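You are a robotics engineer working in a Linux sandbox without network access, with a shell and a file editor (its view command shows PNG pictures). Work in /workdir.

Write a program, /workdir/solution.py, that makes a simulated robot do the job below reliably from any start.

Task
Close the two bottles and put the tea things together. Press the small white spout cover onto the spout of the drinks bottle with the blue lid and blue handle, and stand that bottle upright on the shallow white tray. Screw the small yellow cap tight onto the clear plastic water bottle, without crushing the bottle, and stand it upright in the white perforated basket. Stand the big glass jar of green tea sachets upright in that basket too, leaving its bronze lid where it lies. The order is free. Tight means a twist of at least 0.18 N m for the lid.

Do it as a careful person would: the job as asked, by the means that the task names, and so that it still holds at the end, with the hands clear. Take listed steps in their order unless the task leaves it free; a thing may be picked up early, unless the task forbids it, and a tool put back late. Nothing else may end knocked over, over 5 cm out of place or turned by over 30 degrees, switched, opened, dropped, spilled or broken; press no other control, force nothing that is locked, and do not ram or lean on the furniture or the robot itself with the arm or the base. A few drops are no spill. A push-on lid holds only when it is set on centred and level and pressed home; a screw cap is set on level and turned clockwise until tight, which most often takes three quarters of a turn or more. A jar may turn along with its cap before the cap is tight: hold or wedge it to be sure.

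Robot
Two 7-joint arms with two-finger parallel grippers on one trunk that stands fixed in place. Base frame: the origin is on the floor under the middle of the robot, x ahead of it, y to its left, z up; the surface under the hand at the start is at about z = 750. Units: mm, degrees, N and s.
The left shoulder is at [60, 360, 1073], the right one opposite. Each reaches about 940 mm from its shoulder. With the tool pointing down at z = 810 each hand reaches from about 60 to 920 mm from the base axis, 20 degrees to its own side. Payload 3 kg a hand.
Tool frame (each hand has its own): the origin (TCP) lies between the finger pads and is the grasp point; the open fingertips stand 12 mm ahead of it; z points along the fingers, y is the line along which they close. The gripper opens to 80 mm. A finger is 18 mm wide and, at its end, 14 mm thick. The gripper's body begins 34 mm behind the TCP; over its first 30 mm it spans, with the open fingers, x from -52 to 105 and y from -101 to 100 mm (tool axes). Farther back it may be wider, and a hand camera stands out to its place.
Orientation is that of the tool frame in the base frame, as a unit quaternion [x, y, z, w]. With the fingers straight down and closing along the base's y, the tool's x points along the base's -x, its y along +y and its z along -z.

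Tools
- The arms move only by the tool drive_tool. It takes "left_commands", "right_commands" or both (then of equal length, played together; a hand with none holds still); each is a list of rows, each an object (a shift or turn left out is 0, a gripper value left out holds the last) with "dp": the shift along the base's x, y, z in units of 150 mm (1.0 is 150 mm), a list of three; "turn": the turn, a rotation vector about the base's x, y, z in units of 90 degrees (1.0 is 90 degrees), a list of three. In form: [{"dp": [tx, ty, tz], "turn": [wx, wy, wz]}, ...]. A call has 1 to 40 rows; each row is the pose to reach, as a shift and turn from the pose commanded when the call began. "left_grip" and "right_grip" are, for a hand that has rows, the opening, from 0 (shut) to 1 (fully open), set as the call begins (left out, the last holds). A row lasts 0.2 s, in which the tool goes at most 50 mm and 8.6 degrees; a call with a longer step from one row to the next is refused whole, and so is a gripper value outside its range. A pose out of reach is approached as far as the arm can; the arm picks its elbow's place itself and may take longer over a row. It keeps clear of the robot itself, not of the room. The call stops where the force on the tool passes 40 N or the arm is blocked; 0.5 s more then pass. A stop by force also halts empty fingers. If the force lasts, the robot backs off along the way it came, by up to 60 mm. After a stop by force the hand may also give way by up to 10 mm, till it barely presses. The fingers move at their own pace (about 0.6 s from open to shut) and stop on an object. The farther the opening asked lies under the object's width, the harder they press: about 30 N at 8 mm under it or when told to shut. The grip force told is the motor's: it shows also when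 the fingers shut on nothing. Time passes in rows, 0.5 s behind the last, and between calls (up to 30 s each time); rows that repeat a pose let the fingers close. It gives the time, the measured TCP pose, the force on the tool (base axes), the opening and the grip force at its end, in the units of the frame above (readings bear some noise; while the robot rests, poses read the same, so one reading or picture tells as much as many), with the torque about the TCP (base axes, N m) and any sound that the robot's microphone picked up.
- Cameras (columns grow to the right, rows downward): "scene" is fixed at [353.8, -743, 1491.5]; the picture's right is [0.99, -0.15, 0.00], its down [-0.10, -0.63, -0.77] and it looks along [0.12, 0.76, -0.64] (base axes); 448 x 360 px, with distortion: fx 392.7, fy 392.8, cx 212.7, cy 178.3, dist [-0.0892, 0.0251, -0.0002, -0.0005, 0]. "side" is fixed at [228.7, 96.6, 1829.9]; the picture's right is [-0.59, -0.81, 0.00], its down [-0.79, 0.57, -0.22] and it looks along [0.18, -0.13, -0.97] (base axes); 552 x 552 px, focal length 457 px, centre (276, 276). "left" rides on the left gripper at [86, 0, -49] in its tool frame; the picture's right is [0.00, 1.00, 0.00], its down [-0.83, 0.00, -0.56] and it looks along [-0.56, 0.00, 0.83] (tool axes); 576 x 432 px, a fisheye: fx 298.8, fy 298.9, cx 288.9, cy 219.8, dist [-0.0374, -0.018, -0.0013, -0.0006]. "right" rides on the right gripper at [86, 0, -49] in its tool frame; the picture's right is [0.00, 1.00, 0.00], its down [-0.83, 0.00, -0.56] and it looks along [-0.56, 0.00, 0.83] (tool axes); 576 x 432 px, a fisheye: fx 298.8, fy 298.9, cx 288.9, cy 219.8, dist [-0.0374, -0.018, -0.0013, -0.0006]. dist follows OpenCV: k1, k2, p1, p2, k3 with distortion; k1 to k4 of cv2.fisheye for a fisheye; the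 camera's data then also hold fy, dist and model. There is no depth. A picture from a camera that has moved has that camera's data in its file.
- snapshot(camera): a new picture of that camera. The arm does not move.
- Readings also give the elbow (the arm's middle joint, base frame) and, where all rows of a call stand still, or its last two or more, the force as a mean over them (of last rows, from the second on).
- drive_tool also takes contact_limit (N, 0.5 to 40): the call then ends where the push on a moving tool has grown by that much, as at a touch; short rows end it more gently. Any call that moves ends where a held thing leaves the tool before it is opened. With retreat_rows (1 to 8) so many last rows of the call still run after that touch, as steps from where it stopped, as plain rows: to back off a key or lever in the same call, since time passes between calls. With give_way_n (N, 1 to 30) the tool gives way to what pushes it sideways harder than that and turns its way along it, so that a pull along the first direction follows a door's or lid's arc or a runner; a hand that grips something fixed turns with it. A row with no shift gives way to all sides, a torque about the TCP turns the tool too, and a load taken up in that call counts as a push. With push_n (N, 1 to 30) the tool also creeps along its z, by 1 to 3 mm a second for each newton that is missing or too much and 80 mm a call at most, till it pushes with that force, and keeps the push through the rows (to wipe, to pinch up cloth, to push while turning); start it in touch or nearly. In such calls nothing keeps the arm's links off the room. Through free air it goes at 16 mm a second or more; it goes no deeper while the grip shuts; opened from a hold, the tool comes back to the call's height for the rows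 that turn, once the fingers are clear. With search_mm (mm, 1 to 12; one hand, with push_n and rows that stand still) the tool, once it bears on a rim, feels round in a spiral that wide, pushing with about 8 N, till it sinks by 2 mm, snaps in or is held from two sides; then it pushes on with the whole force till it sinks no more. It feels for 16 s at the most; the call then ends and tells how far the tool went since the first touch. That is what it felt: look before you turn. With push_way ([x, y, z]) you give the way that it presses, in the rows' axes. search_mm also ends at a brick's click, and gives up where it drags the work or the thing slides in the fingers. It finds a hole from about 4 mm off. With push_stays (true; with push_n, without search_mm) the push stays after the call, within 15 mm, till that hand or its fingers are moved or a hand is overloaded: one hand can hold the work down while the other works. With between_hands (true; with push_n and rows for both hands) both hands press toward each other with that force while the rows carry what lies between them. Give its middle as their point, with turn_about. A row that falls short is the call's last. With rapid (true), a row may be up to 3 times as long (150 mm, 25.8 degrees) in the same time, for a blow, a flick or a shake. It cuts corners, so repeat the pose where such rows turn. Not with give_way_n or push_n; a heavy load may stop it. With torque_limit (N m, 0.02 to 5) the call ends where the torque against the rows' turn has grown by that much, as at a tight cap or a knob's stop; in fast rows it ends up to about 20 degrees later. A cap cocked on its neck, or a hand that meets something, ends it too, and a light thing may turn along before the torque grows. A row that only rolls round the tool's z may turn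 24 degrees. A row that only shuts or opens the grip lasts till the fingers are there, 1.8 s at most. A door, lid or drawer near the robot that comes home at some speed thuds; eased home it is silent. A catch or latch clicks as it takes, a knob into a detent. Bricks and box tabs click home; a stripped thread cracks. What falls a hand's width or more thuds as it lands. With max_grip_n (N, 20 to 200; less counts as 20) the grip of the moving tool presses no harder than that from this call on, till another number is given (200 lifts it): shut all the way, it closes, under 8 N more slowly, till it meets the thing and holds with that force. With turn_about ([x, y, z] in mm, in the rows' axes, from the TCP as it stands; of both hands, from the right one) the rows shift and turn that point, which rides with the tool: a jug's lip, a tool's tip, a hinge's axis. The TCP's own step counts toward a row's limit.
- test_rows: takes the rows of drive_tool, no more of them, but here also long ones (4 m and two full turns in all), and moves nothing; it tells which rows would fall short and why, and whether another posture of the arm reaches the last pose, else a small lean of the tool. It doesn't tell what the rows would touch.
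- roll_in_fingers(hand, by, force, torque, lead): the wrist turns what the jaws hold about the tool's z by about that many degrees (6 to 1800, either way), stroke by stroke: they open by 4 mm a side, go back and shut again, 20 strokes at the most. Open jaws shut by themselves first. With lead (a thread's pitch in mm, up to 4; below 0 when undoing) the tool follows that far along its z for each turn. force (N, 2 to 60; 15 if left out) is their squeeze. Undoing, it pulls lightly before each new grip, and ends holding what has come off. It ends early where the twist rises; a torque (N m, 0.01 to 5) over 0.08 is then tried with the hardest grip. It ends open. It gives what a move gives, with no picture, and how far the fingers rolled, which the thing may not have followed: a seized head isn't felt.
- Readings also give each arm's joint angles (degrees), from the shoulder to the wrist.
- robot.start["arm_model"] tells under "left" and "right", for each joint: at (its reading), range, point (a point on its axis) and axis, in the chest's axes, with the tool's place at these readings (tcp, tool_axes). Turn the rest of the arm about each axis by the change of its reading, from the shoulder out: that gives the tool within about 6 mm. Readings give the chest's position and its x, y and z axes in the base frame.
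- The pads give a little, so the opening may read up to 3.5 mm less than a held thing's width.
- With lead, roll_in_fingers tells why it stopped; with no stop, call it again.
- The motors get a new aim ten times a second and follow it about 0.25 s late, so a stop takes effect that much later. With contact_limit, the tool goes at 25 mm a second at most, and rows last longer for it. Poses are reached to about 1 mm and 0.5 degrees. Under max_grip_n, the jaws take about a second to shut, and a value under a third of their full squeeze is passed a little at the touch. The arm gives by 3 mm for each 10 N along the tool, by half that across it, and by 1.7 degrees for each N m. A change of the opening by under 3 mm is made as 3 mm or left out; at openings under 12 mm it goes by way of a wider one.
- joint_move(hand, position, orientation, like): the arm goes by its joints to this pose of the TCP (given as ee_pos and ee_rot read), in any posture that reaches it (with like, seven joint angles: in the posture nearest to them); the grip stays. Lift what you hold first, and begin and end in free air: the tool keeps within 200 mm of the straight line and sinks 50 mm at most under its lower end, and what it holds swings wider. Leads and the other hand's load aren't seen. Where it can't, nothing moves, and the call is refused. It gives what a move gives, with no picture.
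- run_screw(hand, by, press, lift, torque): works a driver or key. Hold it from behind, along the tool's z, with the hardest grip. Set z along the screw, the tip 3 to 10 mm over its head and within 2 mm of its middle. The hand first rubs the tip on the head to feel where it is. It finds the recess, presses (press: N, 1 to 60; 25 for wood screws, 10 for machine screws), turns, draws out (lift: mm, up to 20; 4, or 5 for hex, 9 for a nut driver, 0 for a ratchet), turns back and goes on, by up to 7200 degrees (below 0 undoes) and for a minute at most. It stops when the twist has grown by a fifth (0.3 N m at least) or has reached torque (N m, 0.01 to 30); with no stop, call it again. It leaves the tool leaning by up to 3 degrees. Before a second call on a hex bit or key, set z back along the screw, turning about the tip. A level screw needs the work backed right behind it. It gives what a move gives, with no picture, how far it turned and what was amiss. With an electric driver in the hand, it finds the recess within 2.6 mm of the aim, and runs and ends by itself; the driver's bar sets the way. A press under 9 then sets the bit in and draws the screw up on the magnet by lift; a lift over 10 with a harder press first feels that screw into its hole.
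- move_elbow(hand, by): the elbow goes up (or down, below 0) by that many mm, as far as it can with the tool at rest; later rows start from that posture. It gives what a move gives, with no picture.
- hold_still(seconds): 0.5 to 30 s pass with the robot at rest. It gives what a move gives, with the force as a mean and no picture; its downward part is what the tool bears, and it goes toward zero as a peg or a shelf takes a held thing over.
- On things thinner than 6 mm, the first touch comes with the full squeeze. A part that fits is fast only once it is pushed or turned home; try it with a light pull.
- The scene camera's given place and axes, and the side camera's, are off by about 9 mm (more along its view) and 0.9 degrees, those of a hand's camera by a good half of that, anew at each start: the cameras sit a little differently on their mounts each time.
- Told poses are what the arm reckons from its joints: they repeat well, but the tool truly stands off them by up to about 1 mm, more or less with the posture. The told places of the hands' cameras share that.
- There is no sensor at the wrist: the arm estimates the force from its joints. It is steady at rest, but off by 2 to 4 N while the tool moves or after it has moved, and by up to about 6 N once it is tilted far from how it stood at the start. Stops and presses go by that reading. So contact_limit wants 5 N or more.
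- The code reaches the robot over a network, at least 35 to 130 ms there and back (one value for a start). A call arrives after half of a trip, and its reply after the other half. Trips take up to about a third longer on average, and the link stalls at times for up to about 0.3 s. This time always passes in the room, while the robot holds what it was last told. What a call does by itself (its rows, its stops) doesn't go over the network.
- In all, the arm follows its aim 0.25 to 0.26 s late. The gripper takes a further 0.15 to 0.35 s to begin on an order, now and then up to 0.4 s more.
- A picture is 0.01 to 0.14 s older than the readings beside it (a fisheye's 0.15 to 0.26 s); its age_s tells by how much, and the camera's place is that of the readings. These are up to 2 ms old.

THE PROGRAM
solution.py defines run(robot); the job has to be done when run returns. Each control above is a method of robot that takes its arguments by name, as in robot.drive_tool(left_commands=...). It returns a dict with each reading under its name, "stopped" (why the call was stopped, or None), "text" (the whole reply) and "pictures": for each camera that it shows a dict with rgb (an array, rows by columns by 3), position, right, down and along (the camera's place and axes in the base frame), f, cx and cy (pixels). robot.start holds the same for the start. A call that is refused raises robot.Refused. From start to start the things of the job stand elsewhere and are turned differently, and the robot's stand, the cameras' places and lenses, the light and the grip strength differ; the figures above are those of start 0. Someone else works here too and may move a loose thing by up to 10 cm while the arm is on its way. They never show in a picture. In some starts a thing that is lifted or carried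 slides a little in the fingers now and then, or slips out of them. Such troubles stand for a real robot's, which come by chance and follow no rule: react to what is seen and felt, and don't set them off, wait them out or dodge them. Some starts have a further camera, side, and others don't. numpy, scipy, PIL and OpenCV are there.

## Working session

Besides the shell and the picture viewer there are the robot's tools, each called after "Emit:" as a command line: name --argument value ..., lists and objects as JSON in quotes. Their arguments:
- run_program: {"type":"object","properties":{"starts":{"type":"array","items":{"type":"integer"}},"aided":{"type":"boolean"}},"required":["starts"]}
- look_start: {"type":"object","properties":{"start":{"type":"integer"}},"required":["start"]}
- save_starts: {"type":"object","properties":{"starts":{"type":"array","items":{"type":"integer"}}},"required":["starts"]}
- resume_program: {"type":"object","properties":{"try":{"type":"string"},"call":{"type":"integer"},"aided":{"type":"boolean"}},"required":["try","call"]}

Start 0 reads:
t: 0.0
left_ee_pos: [515.1, 222.7, 1198.1]
left_ee_rot: [0.0, 1.0, 0.0, 0.0]
left_wrist_force: [0.0, 0.0, 0.0]
left_moment: [0.0, 0.0, 0.0]
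left_finger_gap: 80.1
left_grasp_force: 0.0
left_joint angles: [8.4, -15.7, 7.4, 116.9, 2.0, 78.8, 15.0]
left_elbow: [52.0, 351.0, 1399.0]
right_ee_pos: [563.5, -263.2, 1129.7]
right_ee_rot: [0.0, 1.0, 0.0, 0.0]
right_wrist_force: [0.0, 0.0, 0.0]
right_moment: [0.0, 0.0, 0.0]
right_finger_gap: 80.1
right_grasp_force: 0.1
right_joint angles: [5.8, -8.2, 4.8, 119.2, 0.7, 69.0, 10.3]
right_elbow: [95.0, -349.2, 1397.2]
chest position: [0.1, -0.1, 1072.9]
chest axes: [[1.0, 0.0, 0.0], [0.0, 1.0, 0.0], [0.0, 0.0, 1.0]]
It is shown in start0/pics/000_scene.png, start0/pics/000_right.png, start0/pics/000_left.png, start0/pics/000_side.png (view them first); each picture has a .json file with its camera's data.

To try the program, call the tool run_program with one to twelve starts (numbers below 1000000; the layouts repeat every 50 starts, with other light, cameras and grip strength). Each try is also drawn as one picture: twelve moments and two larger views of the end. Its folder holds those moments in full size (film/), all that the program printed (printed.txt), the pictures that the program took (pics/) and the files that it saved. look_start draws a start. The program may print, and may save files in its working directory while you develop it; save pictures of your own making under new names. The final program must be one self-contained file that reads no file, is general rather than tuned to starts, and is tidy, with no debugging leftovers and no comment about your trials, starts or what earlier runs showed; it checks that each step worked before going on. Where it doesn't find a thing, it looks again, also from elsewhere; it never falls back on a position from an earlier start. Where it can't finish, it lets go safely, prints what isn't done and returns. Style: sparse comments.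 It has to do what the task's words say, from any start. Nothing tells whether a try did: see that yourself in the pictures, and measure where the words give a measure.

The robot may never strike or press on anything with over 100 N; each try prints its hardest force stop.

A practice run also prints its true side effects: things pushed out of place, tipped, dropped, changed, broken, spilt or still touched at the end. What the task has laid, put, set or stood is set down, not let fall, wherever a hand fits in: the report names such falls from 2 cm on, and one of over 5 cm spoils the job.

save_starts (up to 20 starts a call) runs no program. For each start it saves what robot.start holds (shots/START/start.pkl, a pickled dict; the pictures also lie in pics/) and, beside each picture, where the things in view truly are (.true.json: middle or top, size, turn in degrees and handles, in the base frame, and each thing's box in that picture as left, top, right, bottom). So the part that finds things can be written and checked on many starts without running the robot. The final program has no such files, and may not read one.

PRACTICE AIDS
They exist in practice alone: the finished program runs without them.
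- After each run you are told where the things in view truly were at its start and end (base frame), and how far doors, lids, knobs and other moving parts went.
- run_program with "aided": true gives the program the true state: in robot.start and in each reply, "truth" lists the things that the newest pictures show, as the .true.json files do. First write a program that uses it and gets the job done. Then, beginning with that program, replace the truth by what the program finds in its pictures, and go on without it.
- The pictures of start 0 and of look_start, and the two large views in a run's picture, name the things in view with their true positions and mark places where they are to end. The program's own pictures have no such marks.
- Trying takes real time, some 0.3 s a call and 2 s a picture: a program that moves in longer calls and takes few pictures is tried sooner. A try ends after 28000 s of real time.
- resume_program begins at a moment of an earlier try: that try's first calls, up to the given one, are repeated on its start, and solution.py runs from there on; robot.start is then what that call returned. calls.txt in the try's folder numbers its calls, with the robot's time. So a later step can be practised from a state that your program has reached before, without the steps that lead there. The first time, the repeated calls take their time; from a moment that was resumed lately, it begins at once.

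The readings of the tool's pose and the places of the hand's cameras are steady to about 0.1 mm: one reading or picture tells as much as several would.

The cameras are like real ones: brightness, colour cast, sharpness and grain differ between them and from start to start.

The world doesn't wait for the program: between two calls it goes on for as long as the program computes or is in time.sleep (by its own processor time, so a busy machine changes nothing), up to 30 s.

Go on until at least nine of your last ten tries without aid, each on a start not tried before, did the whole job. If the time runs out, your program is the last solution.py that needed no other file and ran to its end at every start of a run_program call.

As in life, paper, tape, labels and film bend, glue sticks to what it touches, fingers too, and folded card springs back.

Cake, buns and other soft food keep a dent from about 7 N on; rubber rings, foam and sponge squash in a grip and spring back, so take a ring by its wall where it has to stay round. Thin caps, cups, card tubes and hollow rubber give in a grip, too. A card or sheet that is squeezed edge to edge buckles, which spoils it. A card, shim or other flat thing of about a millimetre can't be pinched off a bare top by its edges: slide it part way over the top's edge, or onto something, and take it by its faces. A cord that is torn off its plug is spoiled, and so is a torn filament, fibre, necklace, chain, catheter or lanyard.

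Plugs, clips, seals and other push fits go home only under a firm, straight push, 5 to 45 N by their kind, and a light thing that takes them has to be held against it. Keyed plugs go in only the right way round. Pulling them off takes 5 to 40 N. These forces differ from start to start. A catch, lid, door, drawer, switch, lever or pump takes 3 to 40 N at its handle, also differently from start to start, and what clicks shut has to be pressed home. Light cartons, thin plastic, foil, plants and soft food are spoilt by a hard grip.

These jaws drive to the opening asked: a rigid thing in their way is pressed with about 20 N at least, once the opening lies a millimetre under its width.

```bash
cd /workdir; ls -laR . | head -50; cat start0/pics/*.json; nproc; free -g; python3 -V
```

```text
.:
total 16
drwxr-xr-x  4 agent agent 4096 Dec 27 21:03 .
drwxr-xr-x 22 root  root  4096 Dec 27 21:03 ..
drwxr-xr-x  2 agent agent 4096 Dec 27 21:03 pics
drwxr-xr-x  3 agent agent 4096 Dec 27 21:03 start0

./pics:
total 8
drwxr-xr-x 2 agent agent 4096 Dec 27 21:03 .
drwxr-xr-x 4 agent agent 4096 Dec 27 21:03 ..

./start0:
total 12
drwxr-xr-x 3 agent agent 4096 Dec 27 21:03 .
drwxr-xr-x 4 agent agent 4096 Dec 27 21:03 ..
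drwxr-xr-x 2 agent agent 4096 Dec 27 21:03 pics

./start0/pics:
total 1412
drwxr-xr-x 2 agent agent   4096 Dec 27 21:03 .
drwxr-xr-x 3 agent agent   4096 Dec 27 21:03 ..
-rw-r--r-- 1 agent agent    271 Jan  1  1970 000_left.json
-rw-r--r-- 1 agent agent 364595 Jan  1  1970 000_left.png
-rw-r--r-- 1 agent agent    273 Jan  1  1970 000_right.json
-rw-r--r-- 1 agent agent 354489 Jan  1  1970 000_right.png
-rw-r--r-- 1 agent agent    272 Jan  1  1970 000_scene.json
-rw-r--r-- 1 agent agent 236497 Jan  1  1970 000_scene.png
-rw-r--r-- 1 agent agent    194 Jan  1  1970 000_side.json
-rw-r--r-- 1 agent agent 456710 Jan  1  1970 000_side.png
{"position": [428.2, 222.7, 1247.7], "right": [0.0018, 1.0, 0.0011], "down": [0.8269, -0.002, 0.5622], "along": [0.5622, -0.0002, -0.8269], "f": 298.8, "cx": 288.9, "cy": 219.8, "fy": 298.9, "dist": [-0.0374, -0.018, -0.0013, -0.0006], "model": "fisheye", "age_s": 0.184}{"position": [477.3, -262.7, 1178.1], "right": [0.0011, 1.0, 0.0005], "down": [0.8268, -0.0012, 0.5625], "along": [0.5625, -0.0002, -0.8268], "f": 298.8, "cx": 288.9, "cy": 219.8, "fy": 298.9, "dist": [-0.0374, -0.018, -0.0013, -0.0006], "model": "fisheye", "age_s": 0.235}{"position": [353.8, -743.0, 1491.5], "right": [0.9887, -0.15, 0.0], "down": [-0.096, -0.6324, -0.7687], "along": [0.1153, 0.76, -0.6396], "f": 392.7, "cx": 212.7, "cy": 178.3, "fy": 392.8, "dist": [-0.0892, 0.0251, -0.0002, -0.0005, 0], "model": "radial", "age_s": 0.129}{"position": [228.7, 96.6, 1829.9], "right": [-0.5893, -0.8079, 0.0], "down": [-0.7878, 0.5745, -0.222], "along": [0.1794, -0.1308, -0.975], "f": 457.4, "cx": 276.0, "cy": 276.0, "age_s": 0.112}2
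               total        used        free      shared  buff/cache   available
Mem:               3           0           3           0           0           3
Swap:              0           0           0
Python 3.13.15
```

View /workdir/start0/pics/000_scene.png

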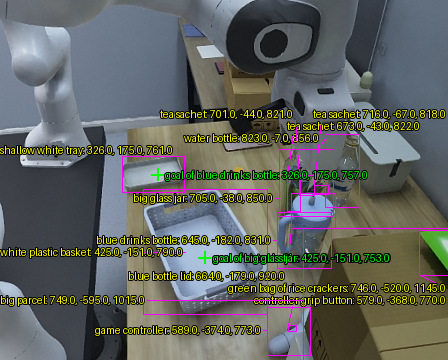

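View /workdir/start0/pics/000_right.png

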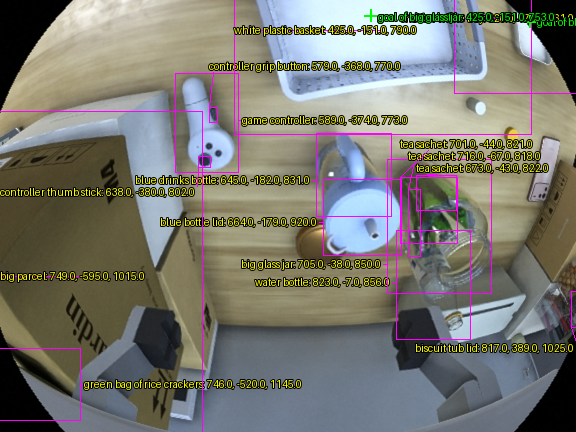

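View /workdir/start0/pics/000_left.png

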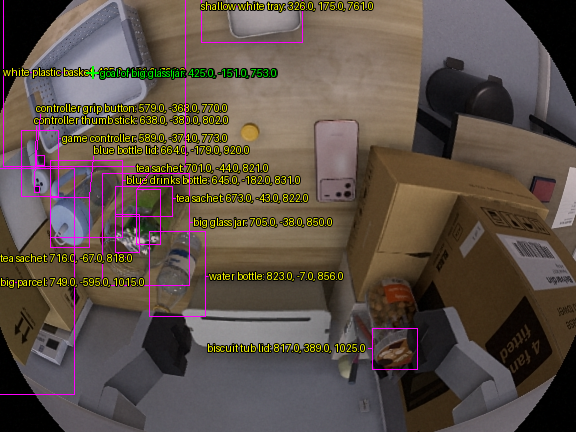

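View /workdir/start0/pics/000_side.png

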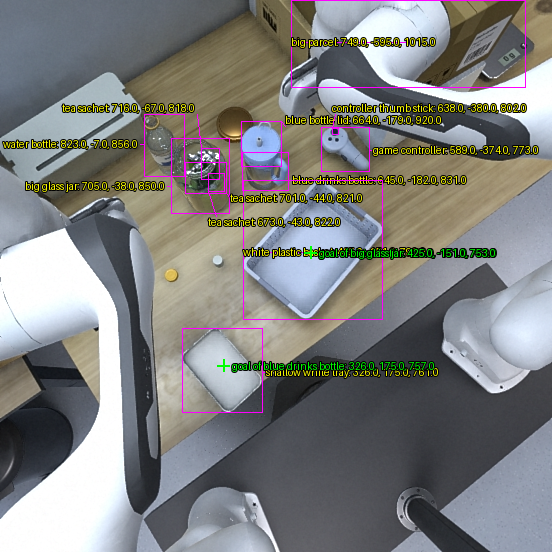

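Emit:
save_starts --starts '[0,1,2,3,4,5,6,7,8,9,10,11,12,13,14,15,16,17,18,19]'

```text
shots/0: start.pkl, pics/000_scene.true.json, pics/000_right.true.json, pics/000_left.true.json, pics/000_side.true.json
shots/1: start.pkl, pics/000_scene.true.json, pics/000_right.true.json, pics/000_left.true.json, pics/000_side.true.json
shots/2: start.pkl, pics/000_scene.true.json, pics/000_right.true.json, pics/000_left.true.json, pics/000_side.true.json
shots/3: start.pkl, pics/000_scene.true.json, pics/000_right.true.json, pics/000_left.true.json, pics/000_side.true.json
shots/4: start.pkl, pics/000_scene.true.json, pics/000_right.true.json, pics/000_left.true.json, pics/000_side.true.json
shots/5: start.pkl, pics/000_scene.true.json, pics/000_right.true.json, pics/000_left.true.json, pics/000_side.true.json
shots/6: start.pkl, pics/000_scene.true.json, pics/000_right.true.json, pics/000_left.true.json, pics/000_side.true.json
shots/7: start.pkl, pics/000_scene.true.json, pics/000_right.true.json, pics/000_left.true.json, pics/000_side.true.json
shots/8: start.pkl, pics/000_scene.true.json, pics/000_right.true.json, pics/000_left.true.json, pics/000_side.true.json
shots/9: start.pkl, pics/000_scene.true.json, pics/000_right.true.json, pics/000_left.true.json, pics/000_side.true.json
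shots/10: start.pkl, pics/000_scene.true.json, pics/000_right.true.json, pics/000_left.true.json, pics/000_side.true.json
shots/11: start.pkl, pics/000_scene.true.json, pics/000_right.true.json, pics/000_left.true.json, pics/000_side.true.json
shots/12: start.pkl, pics/000_scene.true.json, pics/000_right.true.json, pics/000_left.true.json, pics/000_side.true.json
shots/13: start.pkl, pics/000_scene.true.json, pics/000_right.true.json, pics/000_left.true.json, pics/000_side.true.json
shots/14: start.pkl, pics/000_scene.true.json, pics/000_right.true.json, pics/000_left.true.json, pics/000_side.true.json
shots/15: start.pkl, pics/000_scene.true.json, pics/000_right.true.json, pics/000_left.true.json, pics/000_side.true.json
shots/16: start.pkl, pics/000_scene.true.json, pics/000_right.true.json, pics/000_left.true.json, pics/000_side.true.json
shots/17: start.pkl, pics/000_scene.true.json, pics/000_right.true.json, pics/000_left.true.json, pics/000_side.true.json
shots/18: start.pkl, pics/000_scene.true.json, pics/000_right.true.json, pics/000_left.true.json, pics/000_side.true.json
shots/19: start.pkl, pics/000_scene.true.json, pics/000_right.true.json, pics/000_left.true.json, pics/000_side.true.json
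```

```bash
cd /workdir; ls shots/0 shots/0/pics; for c in scene right left side; do echo == $c; cat shots/0/pics/000_$c.true.json; echo; done; python3 -c "
import pickle
d=pickle.load(open('shots/0/start.pkl','rb'))
for k,v in d.items():
    if k=='pictures':
        for c,p in v.items(): print(c,{a:(b if a!='rgb' else b.shape) for a,b in p.items()})
    else: print(k,repr(v))
"; pip list 2>/dev/null
```

```text
shots/0:
pics
start.pkl

shots/0/pics:
000_left.json
000_left.png
000_left.true.json
000_right.json
000_right.png
000_right.true.json
000_scene.json
000_scene.png
000_scene.true.json
000_side.json
000_side.png
000_side.true.json
== scene
{"time_s": 0.0, "things": [{"name": "blue bottle lid", "centre": [664.0, -179.0, 920.0], "size": [89.0, 91.0, 46.0], "yaw": -168.0, "tilt": 0, "foot_top_z": [897.0, 943.0], "box": [291, 193, 335, 228]}, {"name": "water bottle", "centre": [823.0, -7.0, 856.0], "size": [64.0, 64.0, 213.0], "yaw": -68.0, "tilt": 0, "foot_top_z": [750.0, 963.0], "box": [325, 134, 359, 207]}, {"name": "blue drinks bottle", "centre": [645.0, -182.0, 831.0], "size": [124.0, 82.0, 162.0], "yaw": -168.0, "tilt": 0, "foot_top_z": [750.0, 912.0], "handles": [[600.0, -192.0, 850.0]], "box": [277, 212, 331, 268]}, {"name": "shallow white tray", "centre": [326.0, 175.0, 761.0], "size": [170.0, 110.0, 22.0], "yaw": 6.0, "tilt": 0, "foot_top_z": [750.0, 772.0], "box": [122, 156, 184, 192]}, {"name": "white basket", "top": [425.0, -151.0, 753.0], "size": [230.0, 144.0], "yaw": -76.0}, {"name": "big glass jar", "centre": [705.0, -38.0, 850.0], "size": [125.0, 125.0, 200.0], "yaw": -90.0, "tilt": 0, "foot_top_z": [750.0, 950.0], "box": [279, 149, 333, 216]}, {"name": "green bag of rice crackers", "centre": [746.0, -520.0, 1145.0], "size": [125.0, 175.0, 40.0], "yaw":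 -88.0, "tilt": 0, "foot_top_z": [1125.0, 1165.0], "box": [419, 230, 452, 275]}, {"name": "controller thumb stick", "centre": [638.0, -380.0, 802.0], "handles": [[638.0, -380.0, 804.0]], "moves": "turns", "axis": [0.03, -1.0, 0.0], "pivot": [638.0, -380.0, 790.0], "now": 0.0, "shut_open": [0.0, 22.0]}, {"name": "controller grip button", "centre": [579.0, -368.0, 770.0], "handles": [[579.0, -364.0, 770.0]], "moves": "slides", "axis": [0.03, -1.0, 0.0], "now": -0.0, "shut_open": [0.0, 3.0], "box": [288, 325, 296, 331]}, {"name": "game controller", "centre": [589.0, -374.0, 773.0], "size": [72.0, 139.0, 46.0], "yaw": -88.0, "tilt": 0, "foot_top_z": [750.0, 796.0], "box": [267, 307, 310, 355]}, {"name": "biscuit tub lid", "centre": [817.0, 389.0, 1025.0], "size": [89.0, 89.0, 15.0], "yaw": -90.0, "tilt": 0, "foot_top_z": [1017.0, 1032.0]}, {"name": "white plastic basket", "centre": [425.0, -151.0, 790.0], "size": [287.0, 199.0, 81.0], "yaw": -76.0, "tilt": 0, "foot_top_z": [750.0, 831.0], "handles": [[392.0, -18.0, 823.0], [458.0, -284.0, 823.0]], "box": [143, 189, 267, 314]}, {"name": "tea sachet", "centre": [673.0, -43.0, 822.0], "size": [44.0, 128.0, 11.0], "yaw": -79.0, "tilt": 97, "foot_top_z": [754.0, 890.0], "box": [287, 177, 300, 211]}, {"name": "tea sachet", "centre": [716.0, -67.0, 818.0], "size": [44.0, 128.0, 11.0], "yaw": 31.0, "tilt": 106, "foot_top_z": [753.0, 883.0], "box": [314, 185, 328, 194]}, {"name": "big parcel", "centre": [749.0, -595.0, 1015.0], "size": [300.0, 405.0, 220.0], "yaw": -93.0, "tilt": 0, "foot_top_z": [905.0, 1125.0], "box": [303, 228, 452, 371]}, {"name": "tea sachet", "centre": [701.0, -44.0, 821.0], "size": [44.0, 128.0, 11.0], "yaw": 79.0, "tilt": 102, "foot_top_z": [754.0, 889.0], "box": [299, 175, 314, 195]}]}
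== right
{"time_s": 0.0, "things": [{"name": "blue bottle lid", "centre": [664.0, -179.0, 920.0], "size": [89.0, 91.0, 46.0], "yaw": -168.0, "tilt": 0, "foot_top_z": [897.0, 943.0], "box": [323, 179, 401, 255]}, {"name": "water bottle", "centre": [823.0, -7.0, 856.0], "size": [64.0, 64.0, 213.0], "yaw": -68.0, "tilt": 0, "foot_top_z": [750.0, 963.0], "box": [396, 230, 470, 339]}, {"name": "blue drinks bottle", "centre": [645.0, -182.0, 831.0], "size": [124.0, 82.0, 162.0], "yaw": -168.0, "tilt": 0, "foot_top_z": [750.0, 912.0], "handles": [[600.0, -192.0, 850.0]], "box": [316, 133, 391, 216]}, {"name": "shallow white tray", "centre": [326.0, 175.0, 761.0], "size": [170.0, 110.0, 22.0], "yaw": 6.0, "tilt": 0, "foot_top_z": [750.0, 772.0], "box": [454, -55, 580, 93]}, {"name": "white basket", "top": [425.0, -151.0, 753.0], "size": [230.0, 144.0], "yaw": -76.0}, {"name": "big glass jar", "centre": [705.0, -38.0, 850.0], "size": [125.0, 125.0, 200.0], "yaw": -90.0, "tilt": 0, "foot_top_z": [750.0, 950.0], "box": [387, 159, 491, 293]}, {"name": "green bag of rice crackers", "centre": [746.0, -520.0, 1145.0], "size": [125.0, 175.0, 40.0], "yaw": -88.0, "tilt": 0, "foot_top_z": [1125.0, 1165.0], "box": [-2, 348, 80, 420]}, {"name": "controller thumb stick", "centre": [638.0, -380.0, 802.0], "handles": [[638.0, -380.0, 804.0]], "moves": "turns", "axis": [0.03, -1.0, 0.0], "pivot": [638.0, -380.0, 790.0], "now": 0.0, "shut_open": [0.0, 22.0], "box": [198, 156, 210, 167]}, {"name": "controller grip button", "centre": [579.0, -368.0, 770.0], "handles": [[579.0, -364.0, 770.0]], "moves": "slides", "axis": [0.03, -1.0, 0.0], "now": -0.0, "shut_open": [0.0, 3.0], "box": [209, 107, 217, 122]}, {"name": "game controller", "centre": [589.0, -374.0, 773.0], "size": [72.0, 139.0, 46.0], "yaw":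 -88.0, "tilt": 0, "foot_top_z": [750.0, 796.0], "box": [175, 73, 238, 172]}, {"name": "biscuit tub lid", "centre": [817.0, 389.0, 1025.0], "size": [89.0, 89.0, 15.0], "yaw": -90.0, "tilt": 0, "foot_top_z": [1017.0, 1032.0], "box": [571, 291, 594, 327]}, {"name": "white plastic basket", "centre": [425.0, -151.0, 790.0], "size": [287.0, 199.0, 81.0], "yaw": -76.0, "tilt": 0, "foot_top_z": [750.0, 831.0], "handles": [[392.0, -18.0, 823.0], [458.0, -284.0, 823.0]], "box": [234, -78, 531, 134]}, {"name": "tea sachet", "centre": [673.0, -43.0, 822.0], "size": [44.0, 128.0, 11.0], "yaw": -79.0, "tilt": 97, "foot_top_z": [754.0, 890.0], "box": [416, 175, 456, 210]}, {"name": "tea sachet", "centre": [716.0, -67.0, 818.0], "size": [44.0, 128.0, 11.0], "yaw": 31.0, "tilt": 106, "foot_top_z": [753.0, 883.0], "box": [408, 189, 420, 256]}, {"name": "big parcel", "centre": [749.0, -595.0, 1015.0], "size": [300.0, 405.0, 220.0], "yaw": -93.0, "tilt": 0, "foot_top_z": [905.0, 1125.0], "box": [-18, 111, 202, 441]}, {"name": "tea sachet", "centre": [701.0, -44.0, 821.0], "size": [44.0, 128.0, 11.0], "yaw": 79.0, "tilt": 102, "foot_top_z": [754.0, 889.0], "box": [400, 177, 457, 243]}]}
== left
{"time_s": 0.0, "things": [{"name": "blue bottle lid", "centre": [664.0, -179.0, 920.0], "size": [89.0, 91.0, 46.0], "yaw": -168.0, "tilt": 0, "foot_top_z": [897.0, 943.0], "box": [50, 197, 89, 247]}, {"name": "water bottle", "centre": [823.0, -7.0, 856.0], "size": [64.0, 64.0, 213.0], "yaw": -68.0, "tilt": 0, "foot_top_z": [750.0, 963.0], "box": [149, 231, 205, 316]}, {"name": "blue drinks bottle", "centre": [645.0, -182.0, 831.0], "size": [124.0, 82.0, 162.0], "yaw": -168.0, "tilt": 0, "foot_top_z": [750.0, 912.0], "handles": [[600.0, -192.0, 850.0]], "box": [50, 160, 122, 237]}, {"name": "shallow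 white tray", "centre": [326.0, 175.0, 761.0], "size": [170.0, 110.0, 22.0], "yaw": 6.0, "tilt": 0, "foot_top_z": [750.0, 772.0], "box": [201, -57, 302, 42]}, {"name": "white basket", "top": [425.0, -151.0, 753.0], "size": [230.0, 144.0], "yaw": -76.0}, {"name": "big glass jar", "centre": [705.0, -38.0, 850.0], "size": [125.0, 125.0, 200.0], "yaw": -90.0, "tilt": 0, "foot_top_z": [750.0, 950.0], "box": [102, 173, 189, 285]}, {"name": "green bag of rice crackers", "centre": [746.0, -520.0, 1145.0], "size": [125.0, 175.0, 40.0], "yaw": -88.0, "tilt": 0, "foot_top_z": [1125.0, 1165.0]}, {"name": "controller thumb stick", "centre": [638.0, -380.0, 802.0], "handles": [[638.0, -380.0, 804.0]], "moves": "turns", "axis": [0.03, -1.0, 0.0], "pivot": [638.0, -380.0, 790.0], "now": 0.0, "shut_open": [0.0, 22.0], "box": [34, 186, 39, 192]}, {"name": "controller grip button", "centre": [579.0, -368.0, 770.0], "handles": [[579.0, -364.0, 770.0]], "moves": "slides", "axis": [0.03, -1.0, 0.0], "now": -0.0, "shut_open": [0.0, 3.0], "box": [36, 155, 44, 165]}, {"name": "game controller", "centre": [589.0, -374.0, 773.0], "size": [72.0, 139.0, 46.0], "yaw": -88.0, "tilt": 0, "foot_top_z": [750.0, 796.0], "box": [21, 130, 58, 196]}, {"name": "biscuit tub lid", "centre": [817.0, 389.0, 1025.0], "size": [89.0, 89.0, 15.0], "yaw": -90.0, "tilt": 0, "foot_top_z": [1017.0, 1032.0], "box": [372, 328, 417, 369]}, {"name": "white plastic basket", "centre": [425.0, -151.0, 790.0], "size": [287.0, 199.0, 81.0], "yaw": -76.0, "tilt": 0, "foot_top_z": [750.0, 831.0], "handles": [[392.0, -18.0, 823.0], [458.0, -284.0, 823.0]], "box": [3, -25, 185, 166]}, {"name": "tea sachet", "centre": [673.0, -43.0, 822.0], "size": [44.0, 128.0, 11.0], "yaw": -79.0, "tilt": 97, "foot_top_z": [754.0, 890.0], "box": [115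, 186, 172, 216]}, {"name": "tea sachet", "centre": [716.0, -67.0, 818.0], "size": [44.0, 128.0, 11.0], "yaw": 31.0, "tilt": 106, "foot_top_z": [753.0, 883.0], "box": [115, 214, 139, 252]}, {"name": "big parcel", "centre": [749.0, -595.0, 1015.0], "size": [300.0, 405.0, 220.0], "yaw": -93.0, "tilt": 0, "foot_top_z": [905.0, 1125.0], "box": [-21, 168, 74, 394]}, {"name": "tea sachet", "centre": [701.0, -44.0, 821.0], "size": [44.0, 128.0, 11.0], "yaw": 79.0, "tilt": 102, "foot_top_z": [754.0, 889.0], "box": [136, 189, 160, 244]}]}
== side
{"time_s": 0.0, "things": [{"name": "blue bottle lid", "centre": [664.0, -179.0, 920.0], "size": [89.0, 91.0, 46.0], "yaw": -168.0, "tilt": 0, "foot_top_z": [897.0, 943.0], "box": [241, 121, 281, 166]}, {"name": "water bottle", "centre": [823.0, -7.0, 856.0], "size": [64.0, 64.0, 213.0], "yaw": -68.0, "tilt": 0, "foot_top_z": [750.0, 963.0], "box": [144, 114, 184, 176]}, {"name": "blue drinks bottle", "centre": [645.0, -182.0, 831.0], "size": [124.0, 82.0, 162.0], "yaw": -168.0, "tilt": 0, "foot_top_z": [750.0, 912.0], "handles": [[600.0, -192.0, 850.0]], "box": [242, 152, 288, 190]}, {"name": "shallow white tray", "centre": [326.0, 175.0, 761.0], "size": [170.0, 110.0, 22.0], "yaw": 6.0, "tilt": 0, "foot_top_z": [750.0, 772.0], "box": [182, 328, 262, 412]}, {"name": "white basket", "top": [425.0, -151.0, 753.0], "size": [230.0, 144.0], "yaw": -76.0}, {"name": "big glass jar", "centre": [705.0, -38.0, 850.0], "size": [125.0, 125.0, 200.0], "yaw": -90.0, "tilt": 0, "foot_top_z": [750.0, 950.0], "box": [171, 138, 229, 213]}, {"name": "green bag of rice crackers", "centre": [746.0, -520.0, 1145.0], "size": [125.0, 175.0, 40.0], "yaw": -88.0, "tilt": 0, "foot_top_z": [1125.0, 1165.0]}, {"name": "controller thumb stick", "centre": [638.0, -380.0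, 802.0], "handles": [[638.0, -380.0, 804.0]], "moves": "turns", "axis": [0.03, -1.0, 0.0], "pivot": [638.0, -380.0, 790.0], "now": 0.0, "shut_open": [0.0, 22.0], "box": [332, 128, 338, 134]}, {"name": "controller grip button", "centre": [579.0, -368.0, 770.0], "handles": [[579.0, -364.0, 770.0]], "moves": "slides", "axis": [0.03, -1.0, 0.0], "now": -0.0, "shut_open": [0.0, 3.0]}, {"name": "game controller", "centre": [589.0, -374.0, 773.0], "size": [72.0, 139.0, 46.0], "yaw": -88.0, "tilt": 0, "foot_top_z": [750.0, 796.0], "box": [321, 127, 369, 171]}, {"name": "biscuit tub lid", "centre": [817.0, 389.0, 1025.0], "size": [89.0, 89.0, 15.0], "yaw": -90.0, "tilt": 0, "foot_top_z": [1017.0, 1032.0]}, {"name": "white plastic basket", "centre": [425.0, -151.0, 790.0], "size": [287.0, 199.0, 81.0], "yaw": -76.0, "tilt": 0, "foot_top_z": [750.0, 831.0], "handles": [[392.0, -18.0, 823.0], [458.0, -284.0, 823.0]], "box": [243, 180, 382, 319]}, {"name": "tea sachet", "centre": [673.0, -43.0, 822.0], "size": [44.0, 128.0, 11.0], "yaw": -79.0, "tilt": 97, "foot_top_z": [754.0, 890.0], "box": [208, 173, 224, 191]}, {"name": "tea sachet", "centre": [716.0, -67.0, 818.0], "size": [44.0, 128.0, 11.0], "yaw": 31.0, "tilt": 106, "foot_top_z": [753.0, 883.0], "box": [201, 148, 219, 179]}, {"name": "big parcel", "centre": [749.0, -595.0, 1015.0], "size": [300.0, 405.0, 220.0], "yaw": -93.0, "tilt": 0, "foot_top_z": [905.0, 1125.0], "box": [291, 0, 525, 87]}, {"name": "tea sachet", "centre": [701.0, -44.0, 821.0], "size": [44.0, 128.0, 11.0], "yaw": 79.0, "tilt": 102, "foot_top_z": [754.0, 889.0], "box": [185, 162, 226, 193]}]}
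stopped None
text 't: 0.0\nleft_ee_pos: [515.1, 222.7, 1198.1]\nleft_ee_rot: [0.0, 1.0, 0.0, 0.0]\nleft_wrist_force: [0.0, 0.0, 0.0]\nleft_moment: [0.0, 0.0, 0.0]\nleft_finger_gap: 80.1\nleft_grasp_force: 0.0\nleft_joint angles: [8.4, -15.7, 7.4, 116.9, 2.0, 78.8, 15.0]\nleft_elbow: [52.0, 351.0, 1399.0]\nright_ee_pos: [563.5, -263.2, 1129.7]\nright_ee_rot: [0.0, 1.0, 0.0, 0.0]\nright_wrist_force: [0.0, 0.0, 0.0]\nright_moment: [0.0, 0.0, 0.0]\nright_finger_gap: 80.1\nright_grasp_force: 0.1\nright_joint angles: [5.8, -8.2, 4.8, 119.2, 0.7, 69.0, 10.3]\nright_elbow: [95.0, -349.2, 1397.2]\nchest position: [0.1, -0.1, 1072.9]\nchest axes: [[1.0, 0.0, 0.0], [0.0, 1.0, 0.0], [0.0, 0.0, 1.0]]'
t 0.0
left_ee_pos [515.1, 222.7, 1198.1]
left_ee_rot [0.0, 1.0, 0.0, 0.0]
left_wrist_force [0.0, 0.0, 0.0]
left_moment [0.0, 0.0, 0.0]
left_finger_gap 80.1
left_grasp_force 0.0
left_joint angles [8.4, -15.7, 7.4, 116.9, 2.0, 78.8, 15.0]
left_elbow [52.0, 351.0, 1399.0]
right_ee_pos [563.5, -263.2, 1129.7]
right_ee_rot [0.0, 1.0, 0.0, 0.0]
right_wrist_force [0.0, 0.0, 0.0]
right_moment [0.0, 0.0, 0.0]
right_finger_gap 80.1
right_grasp_force 0.1
right_joint angles [5.8, -8.2, 4.8, 119.2, 0.7, 69.0, 10.3]
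right_elbow [95.0, -349.2, 1397.2]
chest position [0.1, -0.1, 1072.9]
chest axes [[1.0, 0.0, 0.0], [0.0, 1.0, 0.0], [0.0, 0.0, 1.0]]
scene {'position': array([ 353.8, -743. , 1491.5]), 'right': array([ 0.9887, -0.15  ,  0.    ]), 'down': array([-0.096 , -0.6324, -0.7687]), 'along': array([ 0.1153,  0.76  , -0.6396]), 'f': 392.7, 'cx': 212.7, 'cy': 178.3, 'fy': 392.8, 'dist': array([-0.0892,  0.0251, -0.0002, -0.0005,  0.    ]), 'model': 'radial', 'age_s': 0.129, 'rgb': (360, 448, 3)}
right {'position': array([ 477.3, -262.7, 1178.1]), 'right': array([1.1e-03, 1.0e+00, 5.0e-04]), 'down': array([ 0.8268, -0.0012,  0.5625]), 'along': array([ 5.625e-01, -2.000e-04, -8.268e-01]), 'f': 298.8, 'cx': 288.9, 'cy': 219.8, 'fy': 298.9, 'dist': array([-0.0374, -0.018 , -0.0013, -0.0006]), 'model': 'fisheye', 'age_s': 0.235, 'rgb': (432, 576, 3)}
left {'position': array([ 428.2,  222.7, 1247.7]), 'right': array([0.0018, 1.    , 0.0011]), 'down': array([ 0.8269, -0.002 ,  0.5622]), 'along': array([ 5.622e-01, -2.000e-04, -8.269e-01]), 'f': 298.8, 'cx': 288.9, 'cy': 219.8, 'fy': 298.9, 'dist': array([-0.0374, -0.018 , -0.0013, -0.0006]), 'model': 'fisheye', 'age_s': 0.184, 'rgb': (432, 576, 3)}
side {'position': array([ 228.7,   96.6, 1829.9]), 'right': array([-0.5893, -0.8079,  0.    ]), 'down': array([-0.7878,  0.5745, -0.222 ]), 'along': array([ 0.1794, -0.1308, -0.975 ]), 'f': 457.4, 'cx': 276.0, 'cy': 276.0, 'age_s': 0.112, 'rgb': (552, 552, 3)}
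arm_model {'left': {'at': [8.4, -15.71, 7.35, 116.87, 2.01, 78.75, 15.05], 'range': [[-164.0, 164.0], [-99.0, 99.0], [-164.0, 164.0], [6.0, 174.0], [-164.0, 164.0], [-33.0, 179.0], [-209.0, 119.0]], 'point': [[60.0, 360.0, 0.0], [60.0, 360.0, 0.0], [-24.6, 372.5, 304.2], [51.7, 350.6, 326.4], [430.2, 245.6, 332.2], [430.2, 245.6, 332.2], [515.1, 222.7, 225.1]], 'axis': [[0.0, 0.0, -1.0], [0.146, 0.9893, 0.0], [0.2679, -0.0395, -0.9626], [0.2667, 0.9632, 0.0346], [-0.9469, 0.2552, 0.1955], [0.2602, 0.9656, 0.0003], [0.0003, -0.0004, 1.0]], 'slides': [False, False, False, False, False, False, False], 'tcp': [515.1, 222.7, 125.1], 'tool_axes': [[-1.0, 0.0006, 0.0003], [0.0006, 1.0, 0.0004], [-0.0003, 0.0004, -1.0]]}, 'right': {'at': [5.79, -8.21, 4.83, 119.23, 0.74, 68.97, 10.3], 'range': [[-164.0, 164.0], [-99.0, 99.0], [-164.0, 164.0], [6.0, 174.0], [-164.0, 164.0], [-33.0, 179.0], [-209.0, 119.0]], 'point': [[60.0, -360.0, 0.0], [60.0, -360.0, 0.0], [15.1, -364.6, 312.8], [95.4, -349.4, 324.5], [476.9, -279.0, 263.6], [476.9, -279.0, 263.6], [563.5, -263.2, 156.5]], 'axis': [[0.0, 0.0, 1.0], [-0.1009, 0.9949, 0.0], [-0.142, -0.0144, 0.9898], [-0.1835, 0.983, -0.012], [0.9182, 0.167, -0.3592], [-0.1789, 0.9839, 0.0], [-0.0003, -0.0001, -1.0]], 'slides': [False, False, False, False, False, False, False], 'tcp': [563.5, -263.2, 56.5], 'tool_axes': [[-1.0, -0.0002, 0.0003], [-0.0002, 1.0, -0.0001], [-0.0003, -0.0001, -1.0]]}}
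```

Emit:
save_starts --starts '[20,21,22,23,24,25,26,27,28,29]'

```text
shots/20: start.pkl, pics/000_scene.true.json, pics/000_right.true.json, pics/000_left.true.json, pics/000_side.true.json
shots/21: start.pkl, pics/000_scene.true.json, pics/000_right.true.json, pics/000_left.true.json, pics/000_side.true.json
shots/22: start.pkl, pics/000_scene.true.json, pics/000_right.true.json, pics/000_left.true.json, pics/000_side.true.json
shots/23: start.pkl, pics/000_scene.true.json, pics/000_right.true.json, pics/000_left.true.json, pics/000_side.true.json
shots/24: start.pkl, pics/000_scene.true.json, pics/000_right.true.json, pics/000_left.true.json, pics/000_side.true.json
shots/25: start.pkl, pics/000_scene.true.json, pics/000_right.true.json, pics/000_left.true.json, pics/000_side.true.json
shots/26: start.pkl, pics/000_scene.true.json, pics/000_right.true.json, pics/000_left.true.json, pics/000_side.true.json
shots/27: start.pkl, pics/000_scene.true.json, pics/000_right.true.json, pics/000_left.true.json, pics/000_side.true.json
shots/28: start.pkl, pics/000_scene.true.json, pics/000_right.true.json, pics/000_left.true.json, pics/000_side.true.json
shots/29: start.pkl, pics/000_scene.true.json, pics/000_right.true.json, pics/000_left.true.json, pics/000_side.true.json
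```

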